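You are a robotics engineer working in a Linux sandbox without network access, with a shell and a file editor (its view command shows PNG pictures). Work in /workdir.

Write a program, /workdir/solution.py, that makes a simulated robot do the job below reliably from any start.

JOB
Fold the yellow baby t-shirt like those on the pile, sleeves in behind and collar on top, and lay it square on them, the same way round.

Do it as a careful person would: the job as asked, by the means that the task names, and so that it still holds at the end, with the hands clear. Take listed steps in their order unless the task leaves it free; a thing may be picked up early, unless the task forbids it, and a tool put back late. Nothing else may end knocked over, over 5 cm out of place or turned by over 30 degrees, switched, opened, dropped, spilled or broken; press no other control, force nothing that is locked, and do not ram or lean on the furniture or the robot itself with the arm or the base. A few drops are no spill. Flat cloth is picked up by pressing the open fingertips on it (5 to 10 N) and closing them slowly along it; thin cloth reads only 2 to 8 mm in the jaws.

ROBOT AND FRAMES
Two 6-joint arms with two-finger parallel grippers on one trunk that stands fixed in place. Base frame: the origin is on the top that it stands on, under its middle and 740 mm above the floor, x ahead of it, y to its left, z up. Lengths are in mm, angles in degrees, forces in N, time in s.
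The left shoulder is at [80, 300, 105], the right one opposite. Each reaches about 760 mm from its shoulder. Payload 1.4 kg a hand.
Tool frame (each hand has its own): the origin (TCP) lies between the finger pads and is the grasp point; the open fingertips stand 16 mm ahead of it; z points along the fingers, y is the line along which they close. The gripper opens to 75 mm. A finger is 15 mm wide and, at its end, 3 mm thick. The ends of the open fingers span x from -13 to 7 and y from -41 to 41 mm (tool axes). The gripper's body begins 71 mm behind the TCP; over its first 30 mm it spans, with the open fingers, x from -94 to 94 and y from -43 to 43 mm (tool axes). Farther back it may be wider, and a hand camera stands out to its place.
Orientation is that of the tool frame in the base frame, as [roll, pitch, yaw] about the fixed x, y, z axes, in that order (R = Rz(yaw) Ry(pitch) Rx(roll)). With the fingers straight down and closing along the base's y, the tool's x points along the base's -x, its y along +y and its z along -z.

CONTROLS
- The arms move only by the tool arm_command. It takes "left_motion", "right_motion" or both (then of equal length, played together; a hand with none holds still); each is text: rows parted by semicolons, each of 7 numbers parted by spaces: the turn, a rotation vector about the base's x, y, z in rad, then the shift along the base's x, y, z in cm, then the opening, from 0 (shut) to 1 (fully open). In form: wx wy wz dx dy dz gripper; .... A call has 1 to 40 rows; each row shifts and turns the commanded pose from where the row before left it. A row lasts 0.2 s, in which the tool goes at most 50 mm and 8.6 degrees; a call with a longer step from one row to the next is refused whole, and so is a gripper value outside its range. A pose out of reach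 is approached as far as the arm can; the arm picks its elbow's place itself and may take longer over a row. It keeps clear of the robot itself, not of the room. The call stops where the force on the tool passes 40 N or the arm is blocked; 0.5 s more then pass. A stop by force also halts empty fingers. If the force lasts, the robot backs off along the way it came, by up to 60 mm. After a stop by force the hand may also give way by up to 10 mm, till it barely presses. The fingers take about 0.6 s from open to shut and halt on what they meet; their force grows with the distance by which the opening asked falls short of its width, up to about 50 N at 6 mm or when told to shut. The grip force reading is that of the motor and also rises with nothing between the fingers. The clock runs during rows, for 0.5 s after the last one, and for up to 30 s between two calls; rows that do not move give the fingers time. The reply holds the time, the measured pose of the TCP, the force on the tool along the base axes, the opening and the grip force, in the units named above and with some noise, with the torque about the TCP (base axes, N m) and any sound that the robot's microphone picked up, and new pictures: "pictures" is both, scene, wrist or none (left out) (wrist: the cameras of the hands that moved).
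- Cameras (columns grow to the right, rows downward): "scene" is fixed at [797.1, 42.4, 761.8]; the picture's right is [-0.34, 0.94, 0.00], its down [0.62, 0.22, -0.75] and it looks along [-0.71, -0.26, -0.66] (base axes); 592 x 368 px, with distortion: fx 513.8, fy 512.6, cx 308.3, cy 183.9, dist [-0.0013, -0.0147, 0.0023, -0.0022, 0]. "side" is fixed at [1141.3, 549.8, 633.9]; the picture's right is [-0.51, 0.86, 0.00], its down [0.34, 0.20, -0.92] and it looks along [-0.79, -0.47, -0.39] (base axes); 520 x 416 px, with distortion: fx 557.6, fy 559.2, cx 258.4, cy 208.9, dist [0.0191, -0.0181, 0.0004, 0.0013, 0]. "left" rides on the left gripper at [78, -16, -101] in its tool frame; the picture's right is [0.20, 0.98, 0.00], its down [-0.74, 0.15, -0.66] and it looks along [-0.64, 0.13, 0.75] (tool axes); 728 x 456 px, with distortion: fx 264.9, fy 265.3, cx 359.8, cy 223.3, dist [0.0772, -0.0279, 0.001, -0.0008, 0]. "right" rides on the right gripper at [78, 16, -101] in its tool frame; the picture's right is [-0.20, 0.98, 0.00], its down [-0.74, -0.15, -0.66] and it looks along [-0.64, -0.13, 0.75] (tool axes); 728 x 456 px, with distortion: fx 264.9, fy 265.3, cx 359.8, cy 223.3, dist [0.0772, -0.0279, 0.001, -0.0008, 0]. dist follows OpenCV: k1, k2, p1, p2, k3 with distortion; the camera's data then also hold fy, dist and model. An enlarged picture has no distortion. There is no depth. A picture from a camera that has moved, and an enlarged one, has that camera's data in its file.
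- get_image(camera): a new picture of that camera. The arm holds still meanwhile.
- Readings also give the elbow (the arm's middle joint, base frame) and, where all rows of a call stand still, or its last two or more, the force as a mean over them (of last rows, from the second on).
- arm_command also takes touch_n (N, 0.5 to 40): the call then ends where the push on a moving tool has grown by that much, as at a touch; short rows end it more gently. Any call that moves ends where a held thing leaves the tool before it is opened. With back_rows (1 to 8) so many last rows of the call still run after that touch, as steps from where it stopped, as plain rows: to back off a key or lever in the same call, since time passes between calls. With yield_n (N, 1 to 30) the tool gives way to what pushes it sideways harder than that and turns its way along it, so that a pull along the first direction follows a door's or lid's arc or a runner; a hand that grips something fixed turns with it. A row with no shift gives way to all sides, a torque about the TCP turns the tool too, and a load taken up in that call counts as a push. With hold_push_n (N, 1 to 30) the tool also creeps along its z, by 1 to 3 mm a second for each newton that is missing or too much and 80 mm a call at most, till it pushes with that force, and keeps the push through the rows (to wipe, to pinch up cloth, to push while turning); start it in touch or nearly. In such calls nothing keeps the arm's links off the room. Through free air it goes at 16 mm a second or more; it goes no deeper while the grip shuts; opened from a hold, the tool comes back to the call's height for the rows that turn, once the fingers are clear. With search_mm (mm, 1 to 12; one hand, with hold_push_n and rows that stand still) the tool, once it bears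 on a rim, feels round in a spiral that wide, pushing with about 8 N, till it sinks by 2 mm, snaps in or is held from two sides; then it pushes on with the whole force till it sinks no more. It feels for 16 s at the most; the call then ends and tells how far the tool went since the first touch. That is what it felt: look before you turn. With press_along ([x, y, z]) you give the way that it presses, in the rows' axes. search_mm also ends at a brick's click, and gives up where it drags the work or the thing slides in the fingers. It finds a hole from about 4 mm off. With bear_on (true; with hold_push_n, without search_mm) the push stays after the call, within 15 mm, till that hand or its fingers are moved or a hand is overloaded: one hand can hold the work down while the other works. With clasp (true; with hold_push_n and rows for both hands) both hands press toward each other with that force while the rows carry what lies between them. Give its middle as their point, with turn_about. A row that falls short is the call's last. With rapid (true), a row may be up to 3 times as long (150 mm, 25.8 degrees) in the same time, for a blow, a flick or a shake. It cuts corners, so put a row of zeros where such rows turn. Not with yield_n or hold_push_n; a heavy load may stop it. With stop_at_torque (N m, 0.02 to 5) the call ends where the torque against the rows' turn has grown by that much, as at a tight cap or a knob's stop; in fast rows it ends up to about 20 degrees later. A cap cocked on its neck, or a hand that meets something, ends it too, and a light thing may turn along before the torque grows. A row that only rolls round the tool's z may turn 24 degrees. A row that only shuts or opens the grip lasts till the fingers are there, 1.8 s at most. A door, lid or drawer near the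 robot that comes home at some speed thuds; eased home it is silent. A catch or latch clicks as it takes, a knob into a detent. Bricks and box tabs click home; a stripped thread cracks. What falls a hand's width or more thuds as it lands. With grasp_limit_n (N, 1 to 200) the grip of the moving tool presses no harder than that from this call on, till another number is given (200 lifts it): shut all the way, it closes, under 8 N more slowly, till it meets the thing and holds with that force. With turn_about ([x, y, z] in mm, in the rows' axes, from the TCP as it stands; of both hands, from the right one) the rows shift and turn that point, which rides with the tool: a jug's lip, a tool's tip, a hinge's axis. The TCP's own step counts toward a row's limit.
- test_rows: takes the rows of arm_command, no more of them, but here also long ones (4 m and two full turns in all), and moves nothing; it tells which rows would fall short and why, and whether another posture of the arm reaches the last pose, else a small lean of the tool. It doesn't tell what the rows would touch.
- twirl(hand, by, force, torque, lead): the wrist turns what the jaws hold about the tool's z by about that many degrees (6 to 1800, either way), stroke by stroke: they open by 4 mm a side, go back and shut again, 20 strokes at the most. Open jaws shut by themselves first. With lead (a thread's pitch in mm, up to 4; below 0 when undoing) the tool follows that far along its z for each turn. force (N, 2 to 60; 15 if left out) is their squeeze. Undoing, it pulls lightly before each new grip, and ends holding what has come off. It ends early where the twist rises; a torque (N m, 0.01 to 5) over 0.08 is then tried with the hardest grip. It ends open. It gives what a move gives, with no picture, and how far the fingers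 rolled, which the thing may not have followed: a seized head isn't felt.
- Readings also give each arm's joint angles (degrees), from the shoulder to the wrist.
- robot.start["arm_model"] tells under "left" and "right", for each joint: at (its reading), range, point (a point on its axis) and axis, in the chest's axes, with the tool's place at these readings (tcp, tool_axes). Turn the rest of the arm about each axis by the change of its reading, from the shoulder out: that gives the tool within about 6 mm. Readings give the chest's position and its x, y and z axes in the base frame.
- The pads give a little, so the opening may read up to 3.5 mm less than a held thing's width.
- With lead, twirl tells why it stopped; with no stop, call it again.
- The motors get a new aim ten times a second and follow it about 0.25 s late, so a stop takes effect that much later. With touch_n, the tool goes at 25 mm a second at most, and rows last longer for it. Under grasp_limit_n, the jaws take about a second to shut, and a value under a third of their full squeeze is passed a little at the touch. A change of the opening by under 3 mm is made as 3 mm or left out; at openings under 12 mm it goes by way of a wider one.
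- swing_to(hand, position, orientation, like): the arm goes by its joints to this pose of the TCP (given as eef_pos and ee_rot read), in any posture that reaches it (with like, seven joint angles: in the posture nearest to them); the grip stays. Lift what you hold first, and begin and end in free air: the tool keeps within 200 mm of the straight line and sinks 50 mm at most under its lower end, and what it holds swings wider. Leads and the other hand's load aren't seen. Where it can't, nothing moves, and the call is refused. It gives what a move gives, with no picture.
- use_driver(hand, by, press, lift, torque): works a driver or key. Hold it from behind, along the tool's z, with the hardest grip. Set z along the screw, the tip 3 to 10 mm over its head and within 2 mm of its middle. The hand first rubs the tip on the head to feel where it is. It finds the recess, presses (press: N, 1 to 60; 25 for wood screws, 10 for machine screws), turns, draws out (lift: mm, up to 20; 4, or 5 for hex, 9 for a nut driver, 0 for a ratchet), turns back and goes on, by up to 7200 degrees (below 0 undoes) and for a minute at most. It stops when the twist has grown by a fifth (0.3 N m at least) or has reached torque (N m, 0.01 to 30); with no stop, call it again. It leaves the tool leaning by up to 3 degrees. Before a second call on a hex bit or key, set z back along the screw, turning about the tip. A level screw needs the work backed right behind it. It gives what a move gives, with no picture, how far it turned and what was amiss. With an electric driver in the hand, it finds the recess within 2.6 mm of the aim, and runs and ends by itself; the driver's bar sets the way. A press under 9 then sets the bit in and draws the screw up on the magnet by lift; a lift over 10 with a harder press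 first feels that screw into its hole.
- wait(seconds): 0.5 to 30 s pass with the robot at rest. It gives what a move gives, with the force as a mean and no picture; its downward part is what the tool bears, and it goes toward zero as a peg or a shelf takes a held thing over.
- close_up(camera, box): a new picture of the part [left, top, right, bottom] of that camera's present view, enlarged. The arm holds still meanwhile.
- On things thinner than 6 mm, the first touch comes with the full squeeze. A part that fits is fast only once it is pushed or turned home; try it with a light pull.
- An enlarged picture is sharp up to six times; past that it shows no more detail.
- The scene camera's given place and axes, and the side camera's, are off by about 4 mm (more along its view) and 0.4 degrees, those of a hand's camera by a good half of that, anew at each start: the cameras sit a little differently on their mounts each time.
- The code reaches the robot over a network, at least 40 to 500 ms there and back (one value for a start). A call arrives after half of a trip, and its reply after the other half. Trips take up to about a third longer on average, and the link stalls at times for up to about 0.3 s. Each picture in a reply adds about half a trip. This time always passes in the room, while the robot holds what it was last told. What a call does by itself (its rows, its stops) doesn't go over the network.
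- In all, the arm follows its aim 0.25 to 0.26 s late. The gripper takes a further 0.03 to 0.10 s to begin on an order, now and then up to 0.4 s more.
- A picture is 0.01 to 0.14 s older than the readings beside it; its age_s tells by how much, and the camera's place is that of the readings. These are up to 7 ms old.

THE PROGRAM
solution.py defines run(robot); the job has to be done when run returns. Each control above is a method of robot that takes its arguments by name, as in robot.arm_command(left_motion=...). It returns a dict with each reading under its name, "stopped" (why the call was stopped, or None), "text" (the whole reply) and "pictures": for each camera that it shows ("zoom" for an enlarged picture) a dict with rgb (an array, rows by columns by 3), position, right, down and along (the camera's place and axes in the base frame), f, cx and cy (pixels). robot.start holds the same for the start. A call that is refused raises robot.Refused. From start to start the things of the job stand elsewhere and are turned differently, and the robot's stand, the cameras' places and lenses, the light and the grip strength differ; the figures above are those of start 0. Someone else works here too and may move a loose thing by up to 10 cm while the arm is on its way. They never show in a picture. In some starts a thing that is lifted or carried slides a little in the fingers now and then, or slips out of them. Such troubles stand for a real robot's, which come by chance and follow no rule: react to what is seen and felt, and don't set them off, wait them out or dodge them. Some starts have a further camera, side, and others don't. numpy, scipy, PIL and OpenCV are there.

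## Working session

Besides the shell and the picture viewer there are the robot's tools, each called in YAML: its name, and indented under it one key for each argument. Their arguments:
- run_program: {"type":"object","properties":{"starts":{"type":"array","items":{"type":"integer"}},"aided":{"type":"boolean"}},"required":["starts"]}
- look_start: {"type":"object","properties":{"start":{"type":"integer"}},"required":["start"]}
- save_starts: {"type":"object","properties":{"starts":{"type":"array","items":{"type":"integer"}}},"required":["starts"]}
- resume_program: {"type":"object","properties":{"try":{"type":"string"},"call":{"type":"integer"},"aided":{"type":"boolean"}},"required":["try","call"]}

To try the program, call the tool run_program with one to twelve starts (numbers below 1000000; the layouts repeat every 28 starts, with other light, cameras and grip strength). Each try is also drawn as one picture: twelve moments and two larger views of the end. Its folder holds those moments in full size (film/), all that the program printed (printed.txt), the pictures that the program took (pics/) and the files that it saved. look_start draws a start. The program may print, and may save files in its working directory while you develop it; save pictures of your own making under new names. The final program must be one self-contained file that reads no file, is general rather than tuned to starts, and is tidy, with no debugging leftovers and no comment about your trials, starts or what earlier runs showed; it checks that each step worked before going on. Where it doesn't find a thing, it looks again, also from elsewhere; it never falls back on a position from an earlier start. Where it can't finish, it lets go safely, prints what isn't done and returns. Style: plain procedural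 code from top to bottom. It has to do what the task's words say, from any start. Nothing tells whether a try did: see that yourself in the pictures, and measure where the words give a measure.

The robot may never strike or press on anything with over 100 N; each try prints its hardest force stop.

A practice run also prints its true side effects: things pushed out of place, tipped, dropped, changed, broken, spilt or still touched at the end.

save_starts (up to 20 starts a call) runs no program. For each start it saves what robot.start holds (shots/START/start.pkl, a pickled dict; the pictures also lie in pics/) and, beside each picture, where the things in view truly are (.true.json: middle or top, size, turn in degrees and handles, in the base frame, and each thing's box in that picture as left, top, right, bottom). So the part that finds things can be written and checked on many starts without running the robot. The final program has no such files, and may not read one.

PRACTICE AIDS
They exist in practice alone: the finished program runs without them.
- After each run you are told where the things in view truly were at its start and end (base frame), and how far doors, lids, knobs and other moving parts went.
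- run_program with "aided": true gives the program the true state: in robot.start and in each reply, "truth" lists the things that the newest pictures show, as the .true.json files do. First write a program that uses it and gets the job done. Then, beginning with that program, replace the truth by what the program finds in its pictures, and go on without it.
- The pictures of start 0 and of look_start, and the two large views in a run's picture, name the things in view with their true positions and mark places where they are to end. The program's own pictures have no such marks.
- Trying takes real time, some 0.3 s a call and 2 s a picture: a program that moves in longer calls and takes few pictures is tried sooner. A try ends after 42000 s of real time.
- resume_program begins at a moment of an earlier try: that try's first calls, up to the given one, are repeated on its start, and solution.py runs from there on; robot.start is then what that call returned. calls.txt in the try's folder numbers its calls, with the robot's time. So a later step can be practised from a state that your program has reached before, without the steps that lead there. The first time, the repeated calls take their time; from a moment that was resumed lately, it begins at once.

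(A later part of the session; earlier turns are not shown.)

```bash
cd /workdir; ls; cat build.sh; wc -l src/*
```

```text
build.sh
old
pics
runs
shots
solution.py
src
start0
tools
view
#!/bin/bash
# build.sh part... : solution.py = library + parts
cd /workdir; (cd src; cat kin.py mot.py vis.py top.py fit.py act.py dbg.py "$@") > solution.py
  182 src/act.py
   50 src/dbg.py
   20 src/e1.py
   77 src/e10.py
   47 src/e2.py
   18 src/e3.py
   52 src/e4.py
   49 src/e5.py
   43 src/e6.py
   68 src/e7.py
   88 src/e8.py
   14 src/e9.py
   82 src/fit.py
  164 src/kin.py
   47 src/lib0.py
  135 src/mot.py
    1 src/off6.py
  100 src/top.py
  129 src/vis.py
 1366 total
```

```bash
cd /workdir; cat src/kin.py src/mot.py
```

```text
"""Folds the yellow baby t-shirt and lays it on the pile."""
import itertools

import cv2
import numpy as np
from scipy import ndimage
from scipy.optimize import least_squares, minimize
from scipy.spatial import cKDTree
from scipy.spatial.transform import Rotation

HANDS = ("left", "right")
SIDE = {"left": 1.0, "right": -1.0}
OTHER = {"left": "right", "right": "left"}
UP = np.array([0.0, 0.0, 1.0])
state = {}


class Failed(Exception):
    """The job cannot be finished."""


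# ---------------------------------------------------------------- geometry

def rot(axis, degrees):
    angle = np.radians(degrees)
    i = "xyz".index(axis)
    j, k = (i + 1) % 3, (i + 2) % 3
    matrix = np.zeros(np.shape(angle) + (3, 3))
    matrix[..., i, i] = 1.0
    matrix[..., j, j] = matrix[..., k, k] = np.cos(angle)
    matrix[..., k, j], matrix[..., j, k] = np.sin(angle), -np.sin(angle)
    return matrix


def length(v):
    return np.linalg.norm(v, axis=-1)


def unit(v):
    return np.asarray(v, float) / np.maximum(length(v), 1e-9)[..., None]


def heading(v):
    return np.degrees(np.arctan2(np.asarray(v)[..., 1], np.asarray(v)[..., 0]))


def toward(degrees):
    return np.stack([np.cos(np.radians(degrees)), np.sin(np.radians(degrees))], -1)


def wrap(degrees):
    return (degrees + 180.0) % 360.0 - 180.0


def at(xy, z):
    return np.array([xy[0], xy[1], z], float)


def turn_between(a, b):
    return Rotation.from_matrix(b @ a.T).as_rotvec()


def frame_at(origin, degrees):
    """A level frame: its origin, and its two axes as rows."""
    return np.asarray(origin, float), toward(np.array([degrees, degrees + 90.0]))


def out_of(frame, points):
    return frame[0] + np.asarray(points, float) @ frame[1]


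def into(frame, points):
    return (np.asarray(points, float) - frame[0]) @ frame[1].T


# ---------------------------------------------------------------- the arms

UPPER_ARM, FOREARM, WRIST, HAND = 264.0, 252.2, 73.3, np.array([42.5, 0.0, 167.2])
JOINT_LOW = np.array([-145.0, -85.0, 8.0, -72.0, -85.0, -115.0])
JOINT_HIGH = np.array([145.0, 115.0, 158.0, 99.5, 85.0, 115.0])
FINGERTIPS = np.array([-3.0, 0.0, 16.0])  # the middle between them, in the tool's frame
HAND_BALLS = np.array([(-14, 0, -11, 14), (-52, 38, -70, 12), (-52, -38, -70, 12), (-88, 42, -100, 14), (-90, -36, -78, 14),
                       (-4, 34, -62, 12), (-4, -34, -62, 12), (84, -20, -106, 14), (-45, 0, -95, 36), (-45, 0, -150, 37),
                       (-47, 0, -195, 37)], float)
MAST = np.linspace([0.0, 0.0, 20.0], [0.0, 0.0, 740.0], 19), np.r_[68.0, 52.0, np.full(17, 27.0)]
# How an arm and its camera differ from what the readings tell, and the usual sizes of these errors.
JOINT_OFFSETS, FOOT_SHIFT, CAMERA_TURN, CAMERA_SHIFT = slice(0, 6), slice(6, 9), slice(9, 12), slice(12, 15)
USUAL_ERRORS = np.array([0.5, 1.0, 1.0, 4.0, 2.0, 4.0, 15.0, 5.0, 5.0, 0.3, 0.3, 0.3, 3.0, 3.0, 3.0])


def arm_base(hand):
    return np.array([60.0, 300.0 * SIDE[hand], 105.0]) + state["errors"][hand][FOOT_SHIFT]


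def bearing(hand, point):
    return heading(np.asarray(point)[..., :2] - arm_base(hand)[:2])


def tool_axes(yaw, tilt=(0.0, 0.0)):
    """Fingers down and turned by yaw, then tilted toward the level vector tilt by its length in degrees."""
    way = heading(tilt)
    return rot("z", way) @ rot("y", -length(tilt)) @ rot("z", yaw - way) @ np.diag([-1.0, 1.0, -1.0])


def joints_for(hand, p, axes):
    """Joint angles (between the links) of poses, and their least margins to the limits in degrees."""
    c = p - axes @ HAND - arm_base(hand)
    azimuth = heading(c)
    local = rot("z", -azimuth) @ axes
    sideways = np.degrees(np.arcsin(np.clip(local[..., 1, 2], -1, 1)))
    pitch = np.degrees(np.arctan2(local[..., 0, 2], local[..., 2, 2])) % 360.0
    roll = heading((rot("x", sideways) @ rot("y", -pitch) @ local)[..., 0])
    r = length(c[..., :2]) - 20.0 - WRIST * np.sin(np.radians(pitch))
    z = c[..., 2] - WRIST * np.cos(np.radians(pitch))
    span = np.hypot(r, z)
    bend = np.arccos(np.clip((span ** 2 - UPPER_ARM ** 2 - FOREARM ** 2) / (2 * UPPER_ARM * FOREARM), -1, 1))
    shoulder = np.degrees(np.arctan2(r, z) - np.arctan2(FOREARM * np.sin(bend), UPPER_ARM + FOREARM * np.cos(bend)))
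    bend = np.degrees(bend)
    q = np.stack([azimuth, shoulder, bend, pitch - shoulder - bend, sideways, roll], -1)
    read = q - state["errors"][hand][JOINT_OFFSETS]
    margin = np.minimum(read - JOINT_LOW, JOINT_HIGH - read).min(-1)
    return q, np.minimum(margin, (UPPER_ARM + FOREARM - span) / 2.0 - 4.0)


def arm_points(hand, q):
    """Shoulder, elbow, wrist, hand's root and TCP, and the tool's axes, at these joint angles."""
    plane, pitches = rot("z", q[..., 0]), np.cumsum(q[..., 1:4], -1)
    points = [arm_base(hand) + plane[..., 0] * 20.0]
    for i, link in enumerate((UPPER_ARM, FOREARM, WRIST)):
        points.append(points[-1] + link * (plane @ rot("y", pitches[..., i]))[..., 2])
    axes = plane @ rot("y", pitches[..., 2]) @ rot("x", -q[..., 4]) @ rot("z", q[..., 5])
    return np.stack(points + [points[-1] + axes @ HAND], -2), axes


def arm_balls(hand, q):
    """Centres and radii of balls that cover an arm: 8 up to the elbow, 8 from there to the wrist, then the hand's."""
    points, axes = arm_points(hand, q)
    foot = np.broadcast_to(arm_base(hand) - 90.0 * UP, points[..., 0, :].shape)
    chain = [foot, points[..., 0, :], points[..., 1, :], points[..., 2, :]]
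    links = [np.linspace(a, b, count, endpoint=False, axis=-2) for a, b, count in zip(chain, chain[1:], (2, 6, 6))]
    own = points[..., 4:, :] + (HAND_BALLS[:, :3] * [1.0, SIDE[hand], 1.0]) @ np.swapaxes(axes, -1, -2)
    motor = points[..., 3, :] - 66.0 * (rot("z", q[..., 0]) @ rot("y", q[..., 1:4].sum(-1)))[..., 0]
    radii = np.r_[45.0, 48.0, 60.0, np.full(11, 44.0), 52.0, 37.0, HAND_BALLS[:, 3]]
    return np.concatenate(links + [points[..., 2:3, :], motor[..., None, :], own], -2), radii


def gap(a, b):
    return (length(a[0][..., :, None, :] - b[0][..., None, :, :]) - a[1][:, None] - b[1]).min((-1, -2))


def room_for(hand, p, axes):
    """How freely the arm holds these poses: the least of its joints' margins and its gaps to itself and the mast."""
    q, margin = joints_for(hand, p, axes)
    centres, radii = arm_balls(hand, q)
    own = gap((centres[..., 16:, :], radii[16:]), (centres[..., :7, :], radii[:7]))
    mast = gap((centres[..., 8:, :], radii[8:]), MAST)
    return np.minimum(margin, np.minimum(own, mast) / 2.0 - 5.0)


def tcp_for(tips, axes, opening=0.0):
    """The TCP that puts the fingertips' middle over these points, and the lowest tip at their height."""
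    p = tips - axes @ FINGERTIPS
    p[..., 2] += 10.0 * np.abs(axes[..., 2, 0]) + (opening / 2.0 + 2.0) * np.abs(axes[..., 2, 1])
    return p


# ---------------------------------------------------------------- moving

PARKED = {"left": np.array([25.0, -20.0, 75.0, 85.0, 0.0, -40.0]),
          "right": np.array([-25.0, -20.0, 75.0, 85.0, 0.0, 40.0])}
JAW = 75.0
APART = 14.0  # the least gap between the two arms


def offset(hand, p, axes, sign):
    """The pose to which the joints' offsets (sign 1) or their reverse (sign -1) take this one."""
    q = joints_for(hand, p, axes)[0]
    points, turns = arm_points(hand, np.array([q, q + sign * state["errors"][hand][JOINT_OFFSETS]]))
    return p + points[1, -1] - points[0, -1], turns[1] @ turns[0].T @ axes


def as_read(hand, p, axes):
    p, axes = offset(hand, p, axes, -1)
    return p - state["errors"][hand][FOOT_SHIFT], axes


def reading(hand, reply=None):
    reply = reply or state["last"]
    return (np.array(reply[hand + "_eef_pos"], float),
            Rotation.from_euler("xyz", reply[hand + "_ee_rot"], degrees=True).as_matrix())


def pose(hand, reply=None):
    p, axes = reading(hand, reply)
    return offset(hand, p + state["errors"][hand][FOOT_SHIFT], axes, 1)


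def lag(hand):
    """From where the hand has come to rest to where it is commanded."""
    return state["aim"][hand][0] - reading(hand)[0]


def joints(hand):
    return joints_for(hand, *pose(hand))[0]


def width(hand):
    return state["last"][hand + "_width"]


def begin(robot):
    state.clear()
    state.update(robot=robot, last=robot.start, errors={hand: 0.0 * USUAL_ERRORS for hand in HANDS})
    state["aim"] = {hand: reading(hand) for hand in HANDS}
    state["opening"] = {hand: JAW if width(hand) > 20 else 0.0 for hand in HANDS}


def send(rows, **options):
    """Plays each hand's rows of (turn, shift, opening); tells whether all of them ran."""
    text = {hand + "_motion": "; ".join(" ".join("%.4f" % v for v in [*turn, *(shift / 10.0), opening / JAW])
                                        for turn, shift, opening in steps) for hand, steps in rows.items()}
    reply = state["last"] = state["robot"].arm_command(**text, **options)
    whole = not reply["stopped"] and "out of reach" not in reply["text"]
    for hand, steps in rows.items():
        p, axes = state["aim"][hand]
        for turn, shift, opening in steps:
            p, axes = p + shift, Rotation.from_rotvec(turn).as_matrix() @ axes
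        if "hold_push_n" in options:
            p = p + axes[:, 2] * ((reading(hand)[0] - p) @ axes[:, 2] + 3.0)
        state["aim"][hand] = (p, axes) if whole else reading(hand)
        state["opening"][hand] = opening if whole or width(hand) > 12.0 else 0.0
    log(rows, options, reply)
    return whole


def move(paths, speed=48.0, rest=0, pictures="none", **options):
    """Takes each hand through its (position, axes, opening); both reach their n-th one together."""
    turn_step = 0.0029 * max(speed, 50.0)
    now = dict(state["aim"])
    rows = {hand: [] for hand in paths}
    for goals in zip(*paths.values()):
        legs = {}
        for hand, (p, axes, opening) in zip(paths, goals):
            p, axes = as_read(hand, p, axes)
            legs[hand] = turn_between(now[hand][1], axes), p - now[hand][0], opening
            now[hand] = p, axes
        count = max(max(length(turn) / turn_step, length(shift) / speed) for turn, shift, _ in legs.values())
        count = max(1, int(np.ceil(count)))
        for hand, (turn, shift, opening) in legs.items():
            rows[hand] += [(turn / count, shift / count, opening)] * count
    for steps in rows.values():
        steps += [(np.zeros(3), np.zeros(3), steps[-1][2])] * rest
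    total = len(next(iter(rows.values())))
    if speed > 50.0:
        options["rapid"] = True
    return all(send({hand: steps[first:first + 40] for hand, steps in rows.items()},
                    pictures=pictures if first + 40 >= total else "none", **options) for first in range(0, total, 40))


def sweep(stations):
    """The joint angles of both arms in small steps through these stations."""
    steps = {hand: [] for hand in HANDS}
    for start, end in zip(stations, stations[1:]):
        longest = 0.0
        for hand in HANDS:
            points, axes = arm_points(hand, np.linspace(start[hand], end[hand], 9))
            turns = Rotation.from_matrix(axes[1:] @ np.swapaxes(axes[:-1], 1, 2)).magnitude()
            longest = max(longest, 8 * length(np.diff(points[:, -1], axis=0)).max() / 85.0, 8 * turns.max() / 0.24)
        for hand in HANDS:
            steps[hand] += list(np.linspace(start[hand], end[hand], int(longest) + 2)[1:])
    return {hand: np.array(q) for hand, q in steps.items()}


def swing_path(goals):
    """A way for both arms to these joint angles (a hand with none stays) that keeps them clear of each other."""
    start = {hand: joints(hand) for hand in HANDS}
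    end = {**start, **goals}
    detours = [[], *([{**start, hand: end[hand]}] for hand in HANDS), *([{**start, hand: PARKED[hand]},
               {**end, hand: PARKED[hand]}] for hand in HANDS), [PARKED]]
    found = []
    for detour in detours:
        steps = sweep([start, *detour, end])
        apart = gap(*(arm_balls(hand, steps[hand]) for hand in HANDS))
        found.append((min(apart.min() - min(apart[-1], APART + 6.0), 0.0), -len(apart), steps))
    steps = max(found, key=lambda way: way[:2])[2]
    return {hand: [(points[-1], axes) for points, axes in zip(*arm_points(hand, steps[hand]))] for hand in HANDS}


def swing(goals, opening=0.0, **options):
    """Moves the arms through free air to these joint angles, and sets the opening at the end."""
    for attempt in range(3):
        paths = {hand: [(*step, opening if i >= len(path) - 3 else state["opening"][hand]) for i, step in enumerate(path)]
                 for hand, path in swing_path(goals).items()}
        if move(paths, speed=100.0, **options):
            return
        for hand in HANDS:
            p, axes = pose(hand)
            move({hand: [(p + 30.0 * (UP + at(toward(bearing(hand, p) + 60.0 * SIDE[hand]), 0.0)), axes, JAW / 2)]})
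    raise Failed("the arms do not get to where they are sent")
```

```bash
cd /workdir; cat src/vis.py src/top.py src/fit.py
```

```text
# ---------------------------------------------------------------- cameras

def camera_from(picture, hand=None, reply=None):
    """A picture with its camera's data; a hand's camera is put where the calibrated arm holds it."""
    left, _, right = np.linalg.svd(np.array([picture["right"], picture["down"], picture["along"]], float))
    f = float(picture["f"])
    camera = dict(rgb=picture["rgb"], position=np.array(picture["position"], float), axes=left @ right, hand=hand,
                  lens=np.array([[f, 0, picture["cx"]], [0, picture.get("fy", f), picture["cy"]], [0, 0, 1.0]]),
                  dist=np.array(picture.get("dist", np.zeros(5)), float))
    if hand:
        p, axes = reading(hand, reply)
        true_p, true_axes = pose(hand, reply)
        errors = state["errors"][hand]
        turn = true_axes @ Rotation.from_rotvec(errors[CAMERA_TURN], degrees=True).as_matrix() @ axes.T
        camera.update(position=true_p + true_axes @ (axes.T @ (camera["position"] - p) + errors[CAMERA_SHIFT]),
                      axes=camera["axes"] @ turn.T, tool=(true_p, true_axes), opening=(reply or state["last"])[hand + "_width"])
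    return camera


def look(name):
    return camera_from(state["robot"].get_image(camera=name)["pictures"][name], name if name in HANDS else None)


def project(camera, points):
    local = (np.asarray(points, float) - camera["position"]) @ camera["axes"].T
    depth = np.maximum(local[..., 2], 1e-3)
    x, y = local[..., 0] / depth, local[..., 1] / depth
    k1, k2, p1, p2 = camera["dist"][:4]
    r2 = x * x + y * y
    scale = 1 + k1 * r2 + k2 * r2 * r2
    lens = camera["lens"]
    u = lens[0, 0] * (x * scale + 2 * p1 * x * y + p2 * (r2 + 2 * x * x)) + lens[0, 2]
    v = lens[1, 1] * (y * scale + p1 * (r2 + 2 * y * y) + 2 * p2 * x * y) + lens[1, 2]
    return np.where(((depth > 1) & (r2 < 3.0))[..., None], np.stack([u, v], -1), -1e4)


def rays(camera, pixels):
    flat = cv2.undistortPointsIter(np.asarray(pixels, float).reshape(-1, 1, 2), camera["lens"], camera["dist"],
                                   None, None, (cv2.TERM_CRITERIA_COUNT, 30, 0)).reshape(-1, 2)
    ways = np.c_[flat, np.ones(len(flat))] @ camera["axes"]
    return ways / np.linalg.norm(ways, axis=1, keepdims=True)


def own_hand_mask(camera):
    """The pixels in which a hand's camera sees its own gripper."""
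    mask = np.zeros(camera["rgb"].shape[:2], np.uint8)
    if camera["hand"]:
        p, axes = camera["tool"]
        half = camera["opening"] / 2.0
        parts = [[(x, y, -62.0) for x in (-90.0, 4.0) for y in (-56.0 - half / 3, 56.0 + half / 3)]
                 + [(x, y, -90.0) for x in (-20.0, 2.0) for y in (-50.0, 50.0)]]
        for side in (-1.0, 1.0):
            parts.append([(x, side * (half + y), z) for x, y, z in
                          ((9, -1, 18), (9, 4, 18), (-14, -1, 18), (-14, 4, 18), (10, -1, -55), (10, 32, -55),
                           (-60, -1, -70), (-60, 32, -70), (10, 9, -8))])
        for part in parts:
            pixels = project(camera, p + np.array(part) @ axes.T)
            cv2.fillConvexPoly(mask, cv2.convexHull(pixels[pixels[:, 0] > -5e3].astype(np.int32)), 1)
    return mask > 0


def cameras_in(reply):
    return [camera_from(picture, name if name in HANDS else None, reply) for name, picture in reply["pictures"].items()]


def views_from(goals):
    """The hands' pictures at these joint angles. At rest in free air the readings also refine the commanded poses."""
    swing(goals, rest=2, pictures="wrist")
    for hand, (p, axes) in state["aim"].items():
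        state["aim"][hand] = p - lag(hand) / 2, Rotation.from_rotvec(turn_between(axes, reading(hand)[1]) / 2).as_matrix() @ axes
    return cameras_in(state["last"])


def disc(radius):
    return cv2.getStructuringElement(cv2.MORPH_ELLIPSE, (2 * radius + 1, 2 * radius + 1))


# ---------------------------------------------------------------- calibration on the holes in the arms' base plates

HOLES = np.array([[(60.0 + x, middle + y, 2.0) for x in (-20, 20) for y in (-20, 20)] for middle in (-370, -230, 230, 370)])
PLATE_VIEWS = np.array([(20, -14, 105, 84, -31, -63), (10, 13, 78, 91, -41, -76), (11, -20, 115, 83, 34, 73),
                        (-35, 2, 96, 87, -40, 19), (-41, -9, 89, 81, -4, 25), (-60, -30, 102, 61, -23, 35),
                        (-69, -33, 117, 44, 4, 43), (-55, -12, 108, 84, 38, 75), (-70, -24, 97, 90, 2, 95),
                        (-65, -19, 39, 92, 7, 65)], float)


def holes_in(camera, square):
    """The pixels of a square of four bright holes, or None."""
    corner = square.mean(0) - [85.0, 85.0, 0.0]
    pixels = project(camera, corner + np.stack(np.indices((171, 171, 1)), -1)[:, :, 0]).astype(np.float32)
    light = np.log(camera["rgb"].mean(2, dtype=np.float32) + 5.0)
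    light = cv2.GaussianBlur(cv2.remap(light, pixels, None, cv2.INTER_LINEAR, borderValue=9.0), (0, 0), 1.2)
    contrast = light - cv2.dilate(light, disc(7) - np.pad(disc(6), 1))
    dots = []
    for i, j in np.argwhere(((contrast > 0.06) & (light == cv2.dilate(light, disc(4))))[4:-4, 4:-4]):
        dot = np.maximum(light[i:i + 9, j:j + 9] - (light - 0.6 * contrast)[i + 4, j + 4], 0.0)
        dots.append(corner + at(np.add(ndimage.center_of_mass(dot), (i, j)), 0.0))
    dots = np.array(dots)
    for dot in dots:
        found = dots[length((square - square[0] + dot)[:, None] - dots).argmin(1)]
        if length(found - found.mean(0) - square + square.mean(0)).max() < 5.0:
            return project(camera, found)
    return None


def calibrate():
    """Finds each arm's errors; tells whether they explain the pictures."""
    replies = []
    for q in PLATE_VIEWS:
        views_from({hand: q * [SIDE[hand], 1, 1, 1, SIDE[hand], SIDE[hand]] for hand in HANDS})
        replies.append(state["last"])

    def misses(shares, hand, seen):
        state["errors"][hand] = shares * USUAL_ERRORS
        return np.concatenate([(project(camera_from(reply["pictures"][hand], hand, reply), square) - pixels).ravel() / 0.7
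                               for reply, square, pixels in seen] + [shares])

    good = True
    for hand in HANDS:
        for tolerance in (4.0, 1.5):
            seen = [(reply, square, holes_in(camera_from(reply["pictures"][hand], hand, reply), square))
                    for reply in replies for square in HOLES]
            seen = [sight for sight in seen if sight[2] is not None]
            fit = least_squares(misses, state["errors"][hand] / USUAL_ERRORS, args=(hand, seen), loss="soft_l1", f_scale=tolerance)
            left = misses(fit.x, hand, seen)
        say("calibrated", hand, len(seen), np.median(np.abs(left)), np.abs(left).max(), state["errors"][hand].round(2).tolist())
        good &= len(seen) >= 4 and np.median(np.abs(left)) < 1.5
    return good

# ---------------------------------------------------------------- the table seen from above

CORNER = np.array([-60.0, -740.0])  # cell (0, 0) of the top view; a cell is 1 mm, rows run along x
CELLS = (700, 1200)
SURVEY = {"left": np.array([-27.0, 7.0, 33.0, 88.0, -30.0, -105.0]),
          "right": np.array([-6.0, -9.0, 63.0, 88.0, 52.0, 88.0])}


def cell(xy):
    return tuple(np.clip(np.round(np.asarray(xy)[..., :2] - CORNER).astype(int), 0, np.array(CELLS) - 1).T)


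def points_of(mask):
    return np.argwhere(mask) + CORNER


def grown(mask, radius):
    change = cv2.dilate if radius > 0 else cv2.erode
    return change(mask.astype(np.uint8), disc(abs(radius))) > 0


def largest(mask):
    labels, count = ndimage.label(mask)
    return labels == 1 + np.argmax(np.bincount(labels.ravel())[1:]) if count else mask


def robot_mask(camera):
    """The pixels in which the arms or the mast may hide the table."""
    mask = own_hand_mask(camera).astype(np.uint8)
    groups = [(np.linspace([0, 0, 20], [0, 0, 800], 40), np.r_[48, 45, 42, 35, np.full(36, 26.0)])]
    for hand in HANDS:
        centres, radii = arm_balls(hand, joints(hand))
        count = 14 if hand == camera["hand"] else None
        groups.append((centres[:count], np.clip(radii[:count], 26.0, 44.0)))
    around = np.array([toward(a) for a in range(0, 360, 30)])
    for centres, radii in groups:
        for centre, radius in zip(centres, radii):
            way = unit(centre - camera["position"])
            across = unit(np.cross(way, [0.3, 0.5, 0.8]))
            rim = project(camera, centre + radius * around @ np.array([across, np.cross(way, across)]))
            if (rim[:, 0] > -5e3).all():
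                cv2.fillConvexPoly(mask, rim.astype(np.int32), 1)
    return mask > 0


def top_view(camera, height=6.0):
    """The picture drawn onto a level plane, its colours as multiples of the table's grey, and what is seen of it."""
    if "hidden" not in camera:
        camera["hidden"] = robot_mask(camera)
    grid = np.stack([*np.meshgrid(CORNER[0] + np.arange(0, CELLS[0], 4) + 1.5, CORNER[1] + np.arange(0, CELLS[1], 4) + 1.5,
                                  indexing="ij"), np.full((CELLS[0] // 4, CELLS[1] // 4), height)], -1)
    pixels = cv2.resize(project(camera, grid).astype(np.float32), CELLS[::-1])
    rgb = cv2.remap(camera["rgb"], pixels, None, cv2.INTER_LINEAR).astype(np.float32) + 1.0
    clear = np.pad(~camera["hidden"][3:-3, 3:-3], 3).astype(np.uint8)
    seen = cv2.remap(clear, pixels, None, cv2.INTER_NEAREST) > 0
    if "grey" not in camera:
        (x0, y0), (x1, y1) = cell([100, -600]), cell([400, 350])
        sample = rgb[x0:x1:4, y0:y1:4][seen[x0:x1:4, y0:y1:4]]
        if len(sample) < 50:
            return rgb, seen & False
        warmth = np.log(sample[:, 1] / sample[:, 2])
        camera["grey"] = np.median(sample[warmth < np.percentile(warmth, 15) + 0.08], axis=0)
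    return rgb / camera["grey"], seen


def is_yellow(rgb):
    return (rgb[..., 1] > 1.52 * rgb[..., 2]) & (rgb[..., 0] > 1.05 * rgb[..., 1]) & (rgb[..., 0] > 0.12)


def cloth_in(camera, height):
    """The shirt's cells in a camera's top view, with its print, and the cells that the camera sees."""
    rgb, seen = top_view(camera, height)
    return ndimage.binary_fill_holes(grown(grown(is_yellow(rgb) & seen, 3), -3)) & seen, seen


def best_shift(mask, found, weight, toll):
    """The shift of mask that makes it most like found where weight is set, and the share that still differs."""
    search = 24
    (x0, y0), (x1, y1) = np.argwhere(weight).min(0), np.argwhere(weight).max(0) + 1
    around = np.pad(mask, search)[x0:x1 + 2 * search, y0:y1 + 2 * search].astype(np.float32)
    found, weight = found[x0:x1, y0:y1].astype(np.float32), weight[x0:x1, y0:y1].astype(np.float32)
    differ = cv2.matchTemplate(around, weight * (1 - 2 * found), cv2.TM_CCORR) + (weight * found).sum()
    shifts = search - np.stack(np.indices(differ.shape), -1)
    best = np.unravel_index(np.argmin(differ + toll * length(shifts)), differ.shape)
    return shifts[best].astype(float), differ[best] / weight.sum()


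def shirt_mask(cameras, height=8.0):
    """Where the shirt is in all cameras that see the place."""
    some, every = np.zeros(CELLS, bool), np.ones(CELLS, bool)
    for camera in cameras:
        cloth, seen = cloth_in(camera, height)
        some |= cloth
        every &= cloth | ~seen
    return largest(grown(grown(some & every, -2), 2))


def survey():
    return views_from(SURVEY)


# ---------------------------------------------------------------- the shirt's shape

# A flat t-shirt as (u, v): u runs from the hem to the collar, v from the middle to the side.
HALF_SHIRT = [(0.0, 122.0), (195.0, 119.0), (195.0, 162.0), (250.0, 190.0), (295.0, 103.0), (325.0, 43.0), (315.0, 15.0)]
SHIRT = np.array(HALF_SHIRT + [(u, -v) for u, v in HALF_SHIRT[::-1]])
OUTLINE = np.concatenate([np.linspace(a, b, int(length(b - a) / 3), endpoint=False)
                          for a, b in zip(SHIRT, np.roll(SHIRT, -1, 0))])
MIDDLE = np.array([165.0, 0.0])
CHEST = np.array([205.0, 0.0])
LOOP = 10.0  # the cloth that goes into the bend of a fold


def beyond(lie, points):
    """How far points of the flat shirt are beyond the crease of a lie: (x, y, turn, crease's direction and distance)."""
    return (points - MIDDLE) @ toward(lie[3]) - lie[4]


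def placed(lie, points):
    """Where points of the flat shirt are on the table."""
    over = beyond(lie, points)
    back = np.maximum(over, 0.0) + np.maximum(over - LOOP, 0.0)
    return out_of(frame_at(lie[:2], lie[2]), points - MIDDLE - back[..., None] * toward(lie[3]))


def layers(lie, corner=CORNER, cells=CELLS, step=1.0):
    """The cells covered by the part before the crease, and those covered by the part beyond it."""
    outline, over = (placed(lie, OUTLINE) - corner)[:, ::-1] / step, beyond(lie, OUTLINE) > 0
    parts = np.zeros((2, *cells), np.uint8)
    for part, points in zip(parts, (outline[~over], outline[over])):
        if len(points):
            cv2.fillPoly(part, [np.round(8 * points).astype(np.int32)], 1, shift=3)
    return parts > 0


def rings(mask):
    """The middle of a coarse mask, and the spectra of circles about it."""
    middle = np.argwhere(mask).mean(0)
    polar = cv2.warpPolar(np.pad(mask, 60).astype(np.float32), (60, 90), middle[::-1] + 60, 60, cv2.INTER_LINEAR)
    return middle, np.fft.rfft(polar * np.sqrt(np.arange(60) * np.pi / 45), axis=0)


def fitted_lies(mask):
    """Ways for the shirt to lie with one crease that give this outline, each after its misfit, the best first."""
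    corner = np.round(points_of(mask).mean(0)) - 300.0
    x, y = (corner - CORNER + 300).astype(int)
    seen = np.pad(mask, 300)[x:x + 600:2, y:y + 600:2]
    middle, spectra = rings(seen[::2, ::2])
    guesses = []
    for crease in itertools.product(np.arange(0.0, 360.0, 12.0), np.arange(0.0, 215.0, 14.0)):
        shape = layers(np.r_[0.0, 0.0, 0.0, crease], -300.0, (150, 150), 4.0).any(0)
        centre, own = rings(shape)
        shared = np.fft.irfft((spectra * own.conj()).sum(1))
        turn = -4.0 * shared.argmax()
        origin = out_of(frame_at(corner + 4 * middle, turn), 300.0 - 4 * centre)
        guesses.append((shape.sum() - 2 * shared.max(), np.r_[origin, turn, crease]))

    def misfit(lie):
        return (layers(lie, corner, seen.shape, 2.0).any(0) ^ seen).sum() / seen.sum()

    tried, fits = [], []
    for _, lie in sorted(guesses, key=lambda guess: guess[0]):
        if len(tried) < 10 and all(length(placed(lie, SHIRT) - placed(other, SHIRT)).max() > 70.0 for other in tried):
            tried.append(lie)
            simplex = lie + np.vstack([np.zeros(5), np.diag([8.0, 8.0, 4.0, 6.0, 10.0])])
            fit = minimize(misfit, lie, method="Nelder-Mead", options=dict(initial_simplex=simplex, xatol=0.5, fatol=1e-3))
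            fits.append((fit.fun, fit.x))
    return sorted(fits, key=lambda fit: fit[0])


def refitted(frame, mask, points):
    """The frame near this one that lays these points of the flat shirt's outline on the mask's, and their misses."""
    depth = ndimage.gaussian_filter(ndimage.distance_transform_edt(~mask) - ndimage.distance_transform_edt(mask), 1.5)

    def misses(x):
        return ndimage.map_coordinates(depth, (out_of(frame_at(x[:2], x[2]), points) - CORNER).T, order=1, mode="nearest")

    x = np.r_[frame[0], heading(frame[1][0])]
    for scale in (12.0, 4.0):
        x = least_squares(misses, x, loss="cauchy", f_scale=scale).x
    return frame_at(x[:2], x[2]), misses(x)
```

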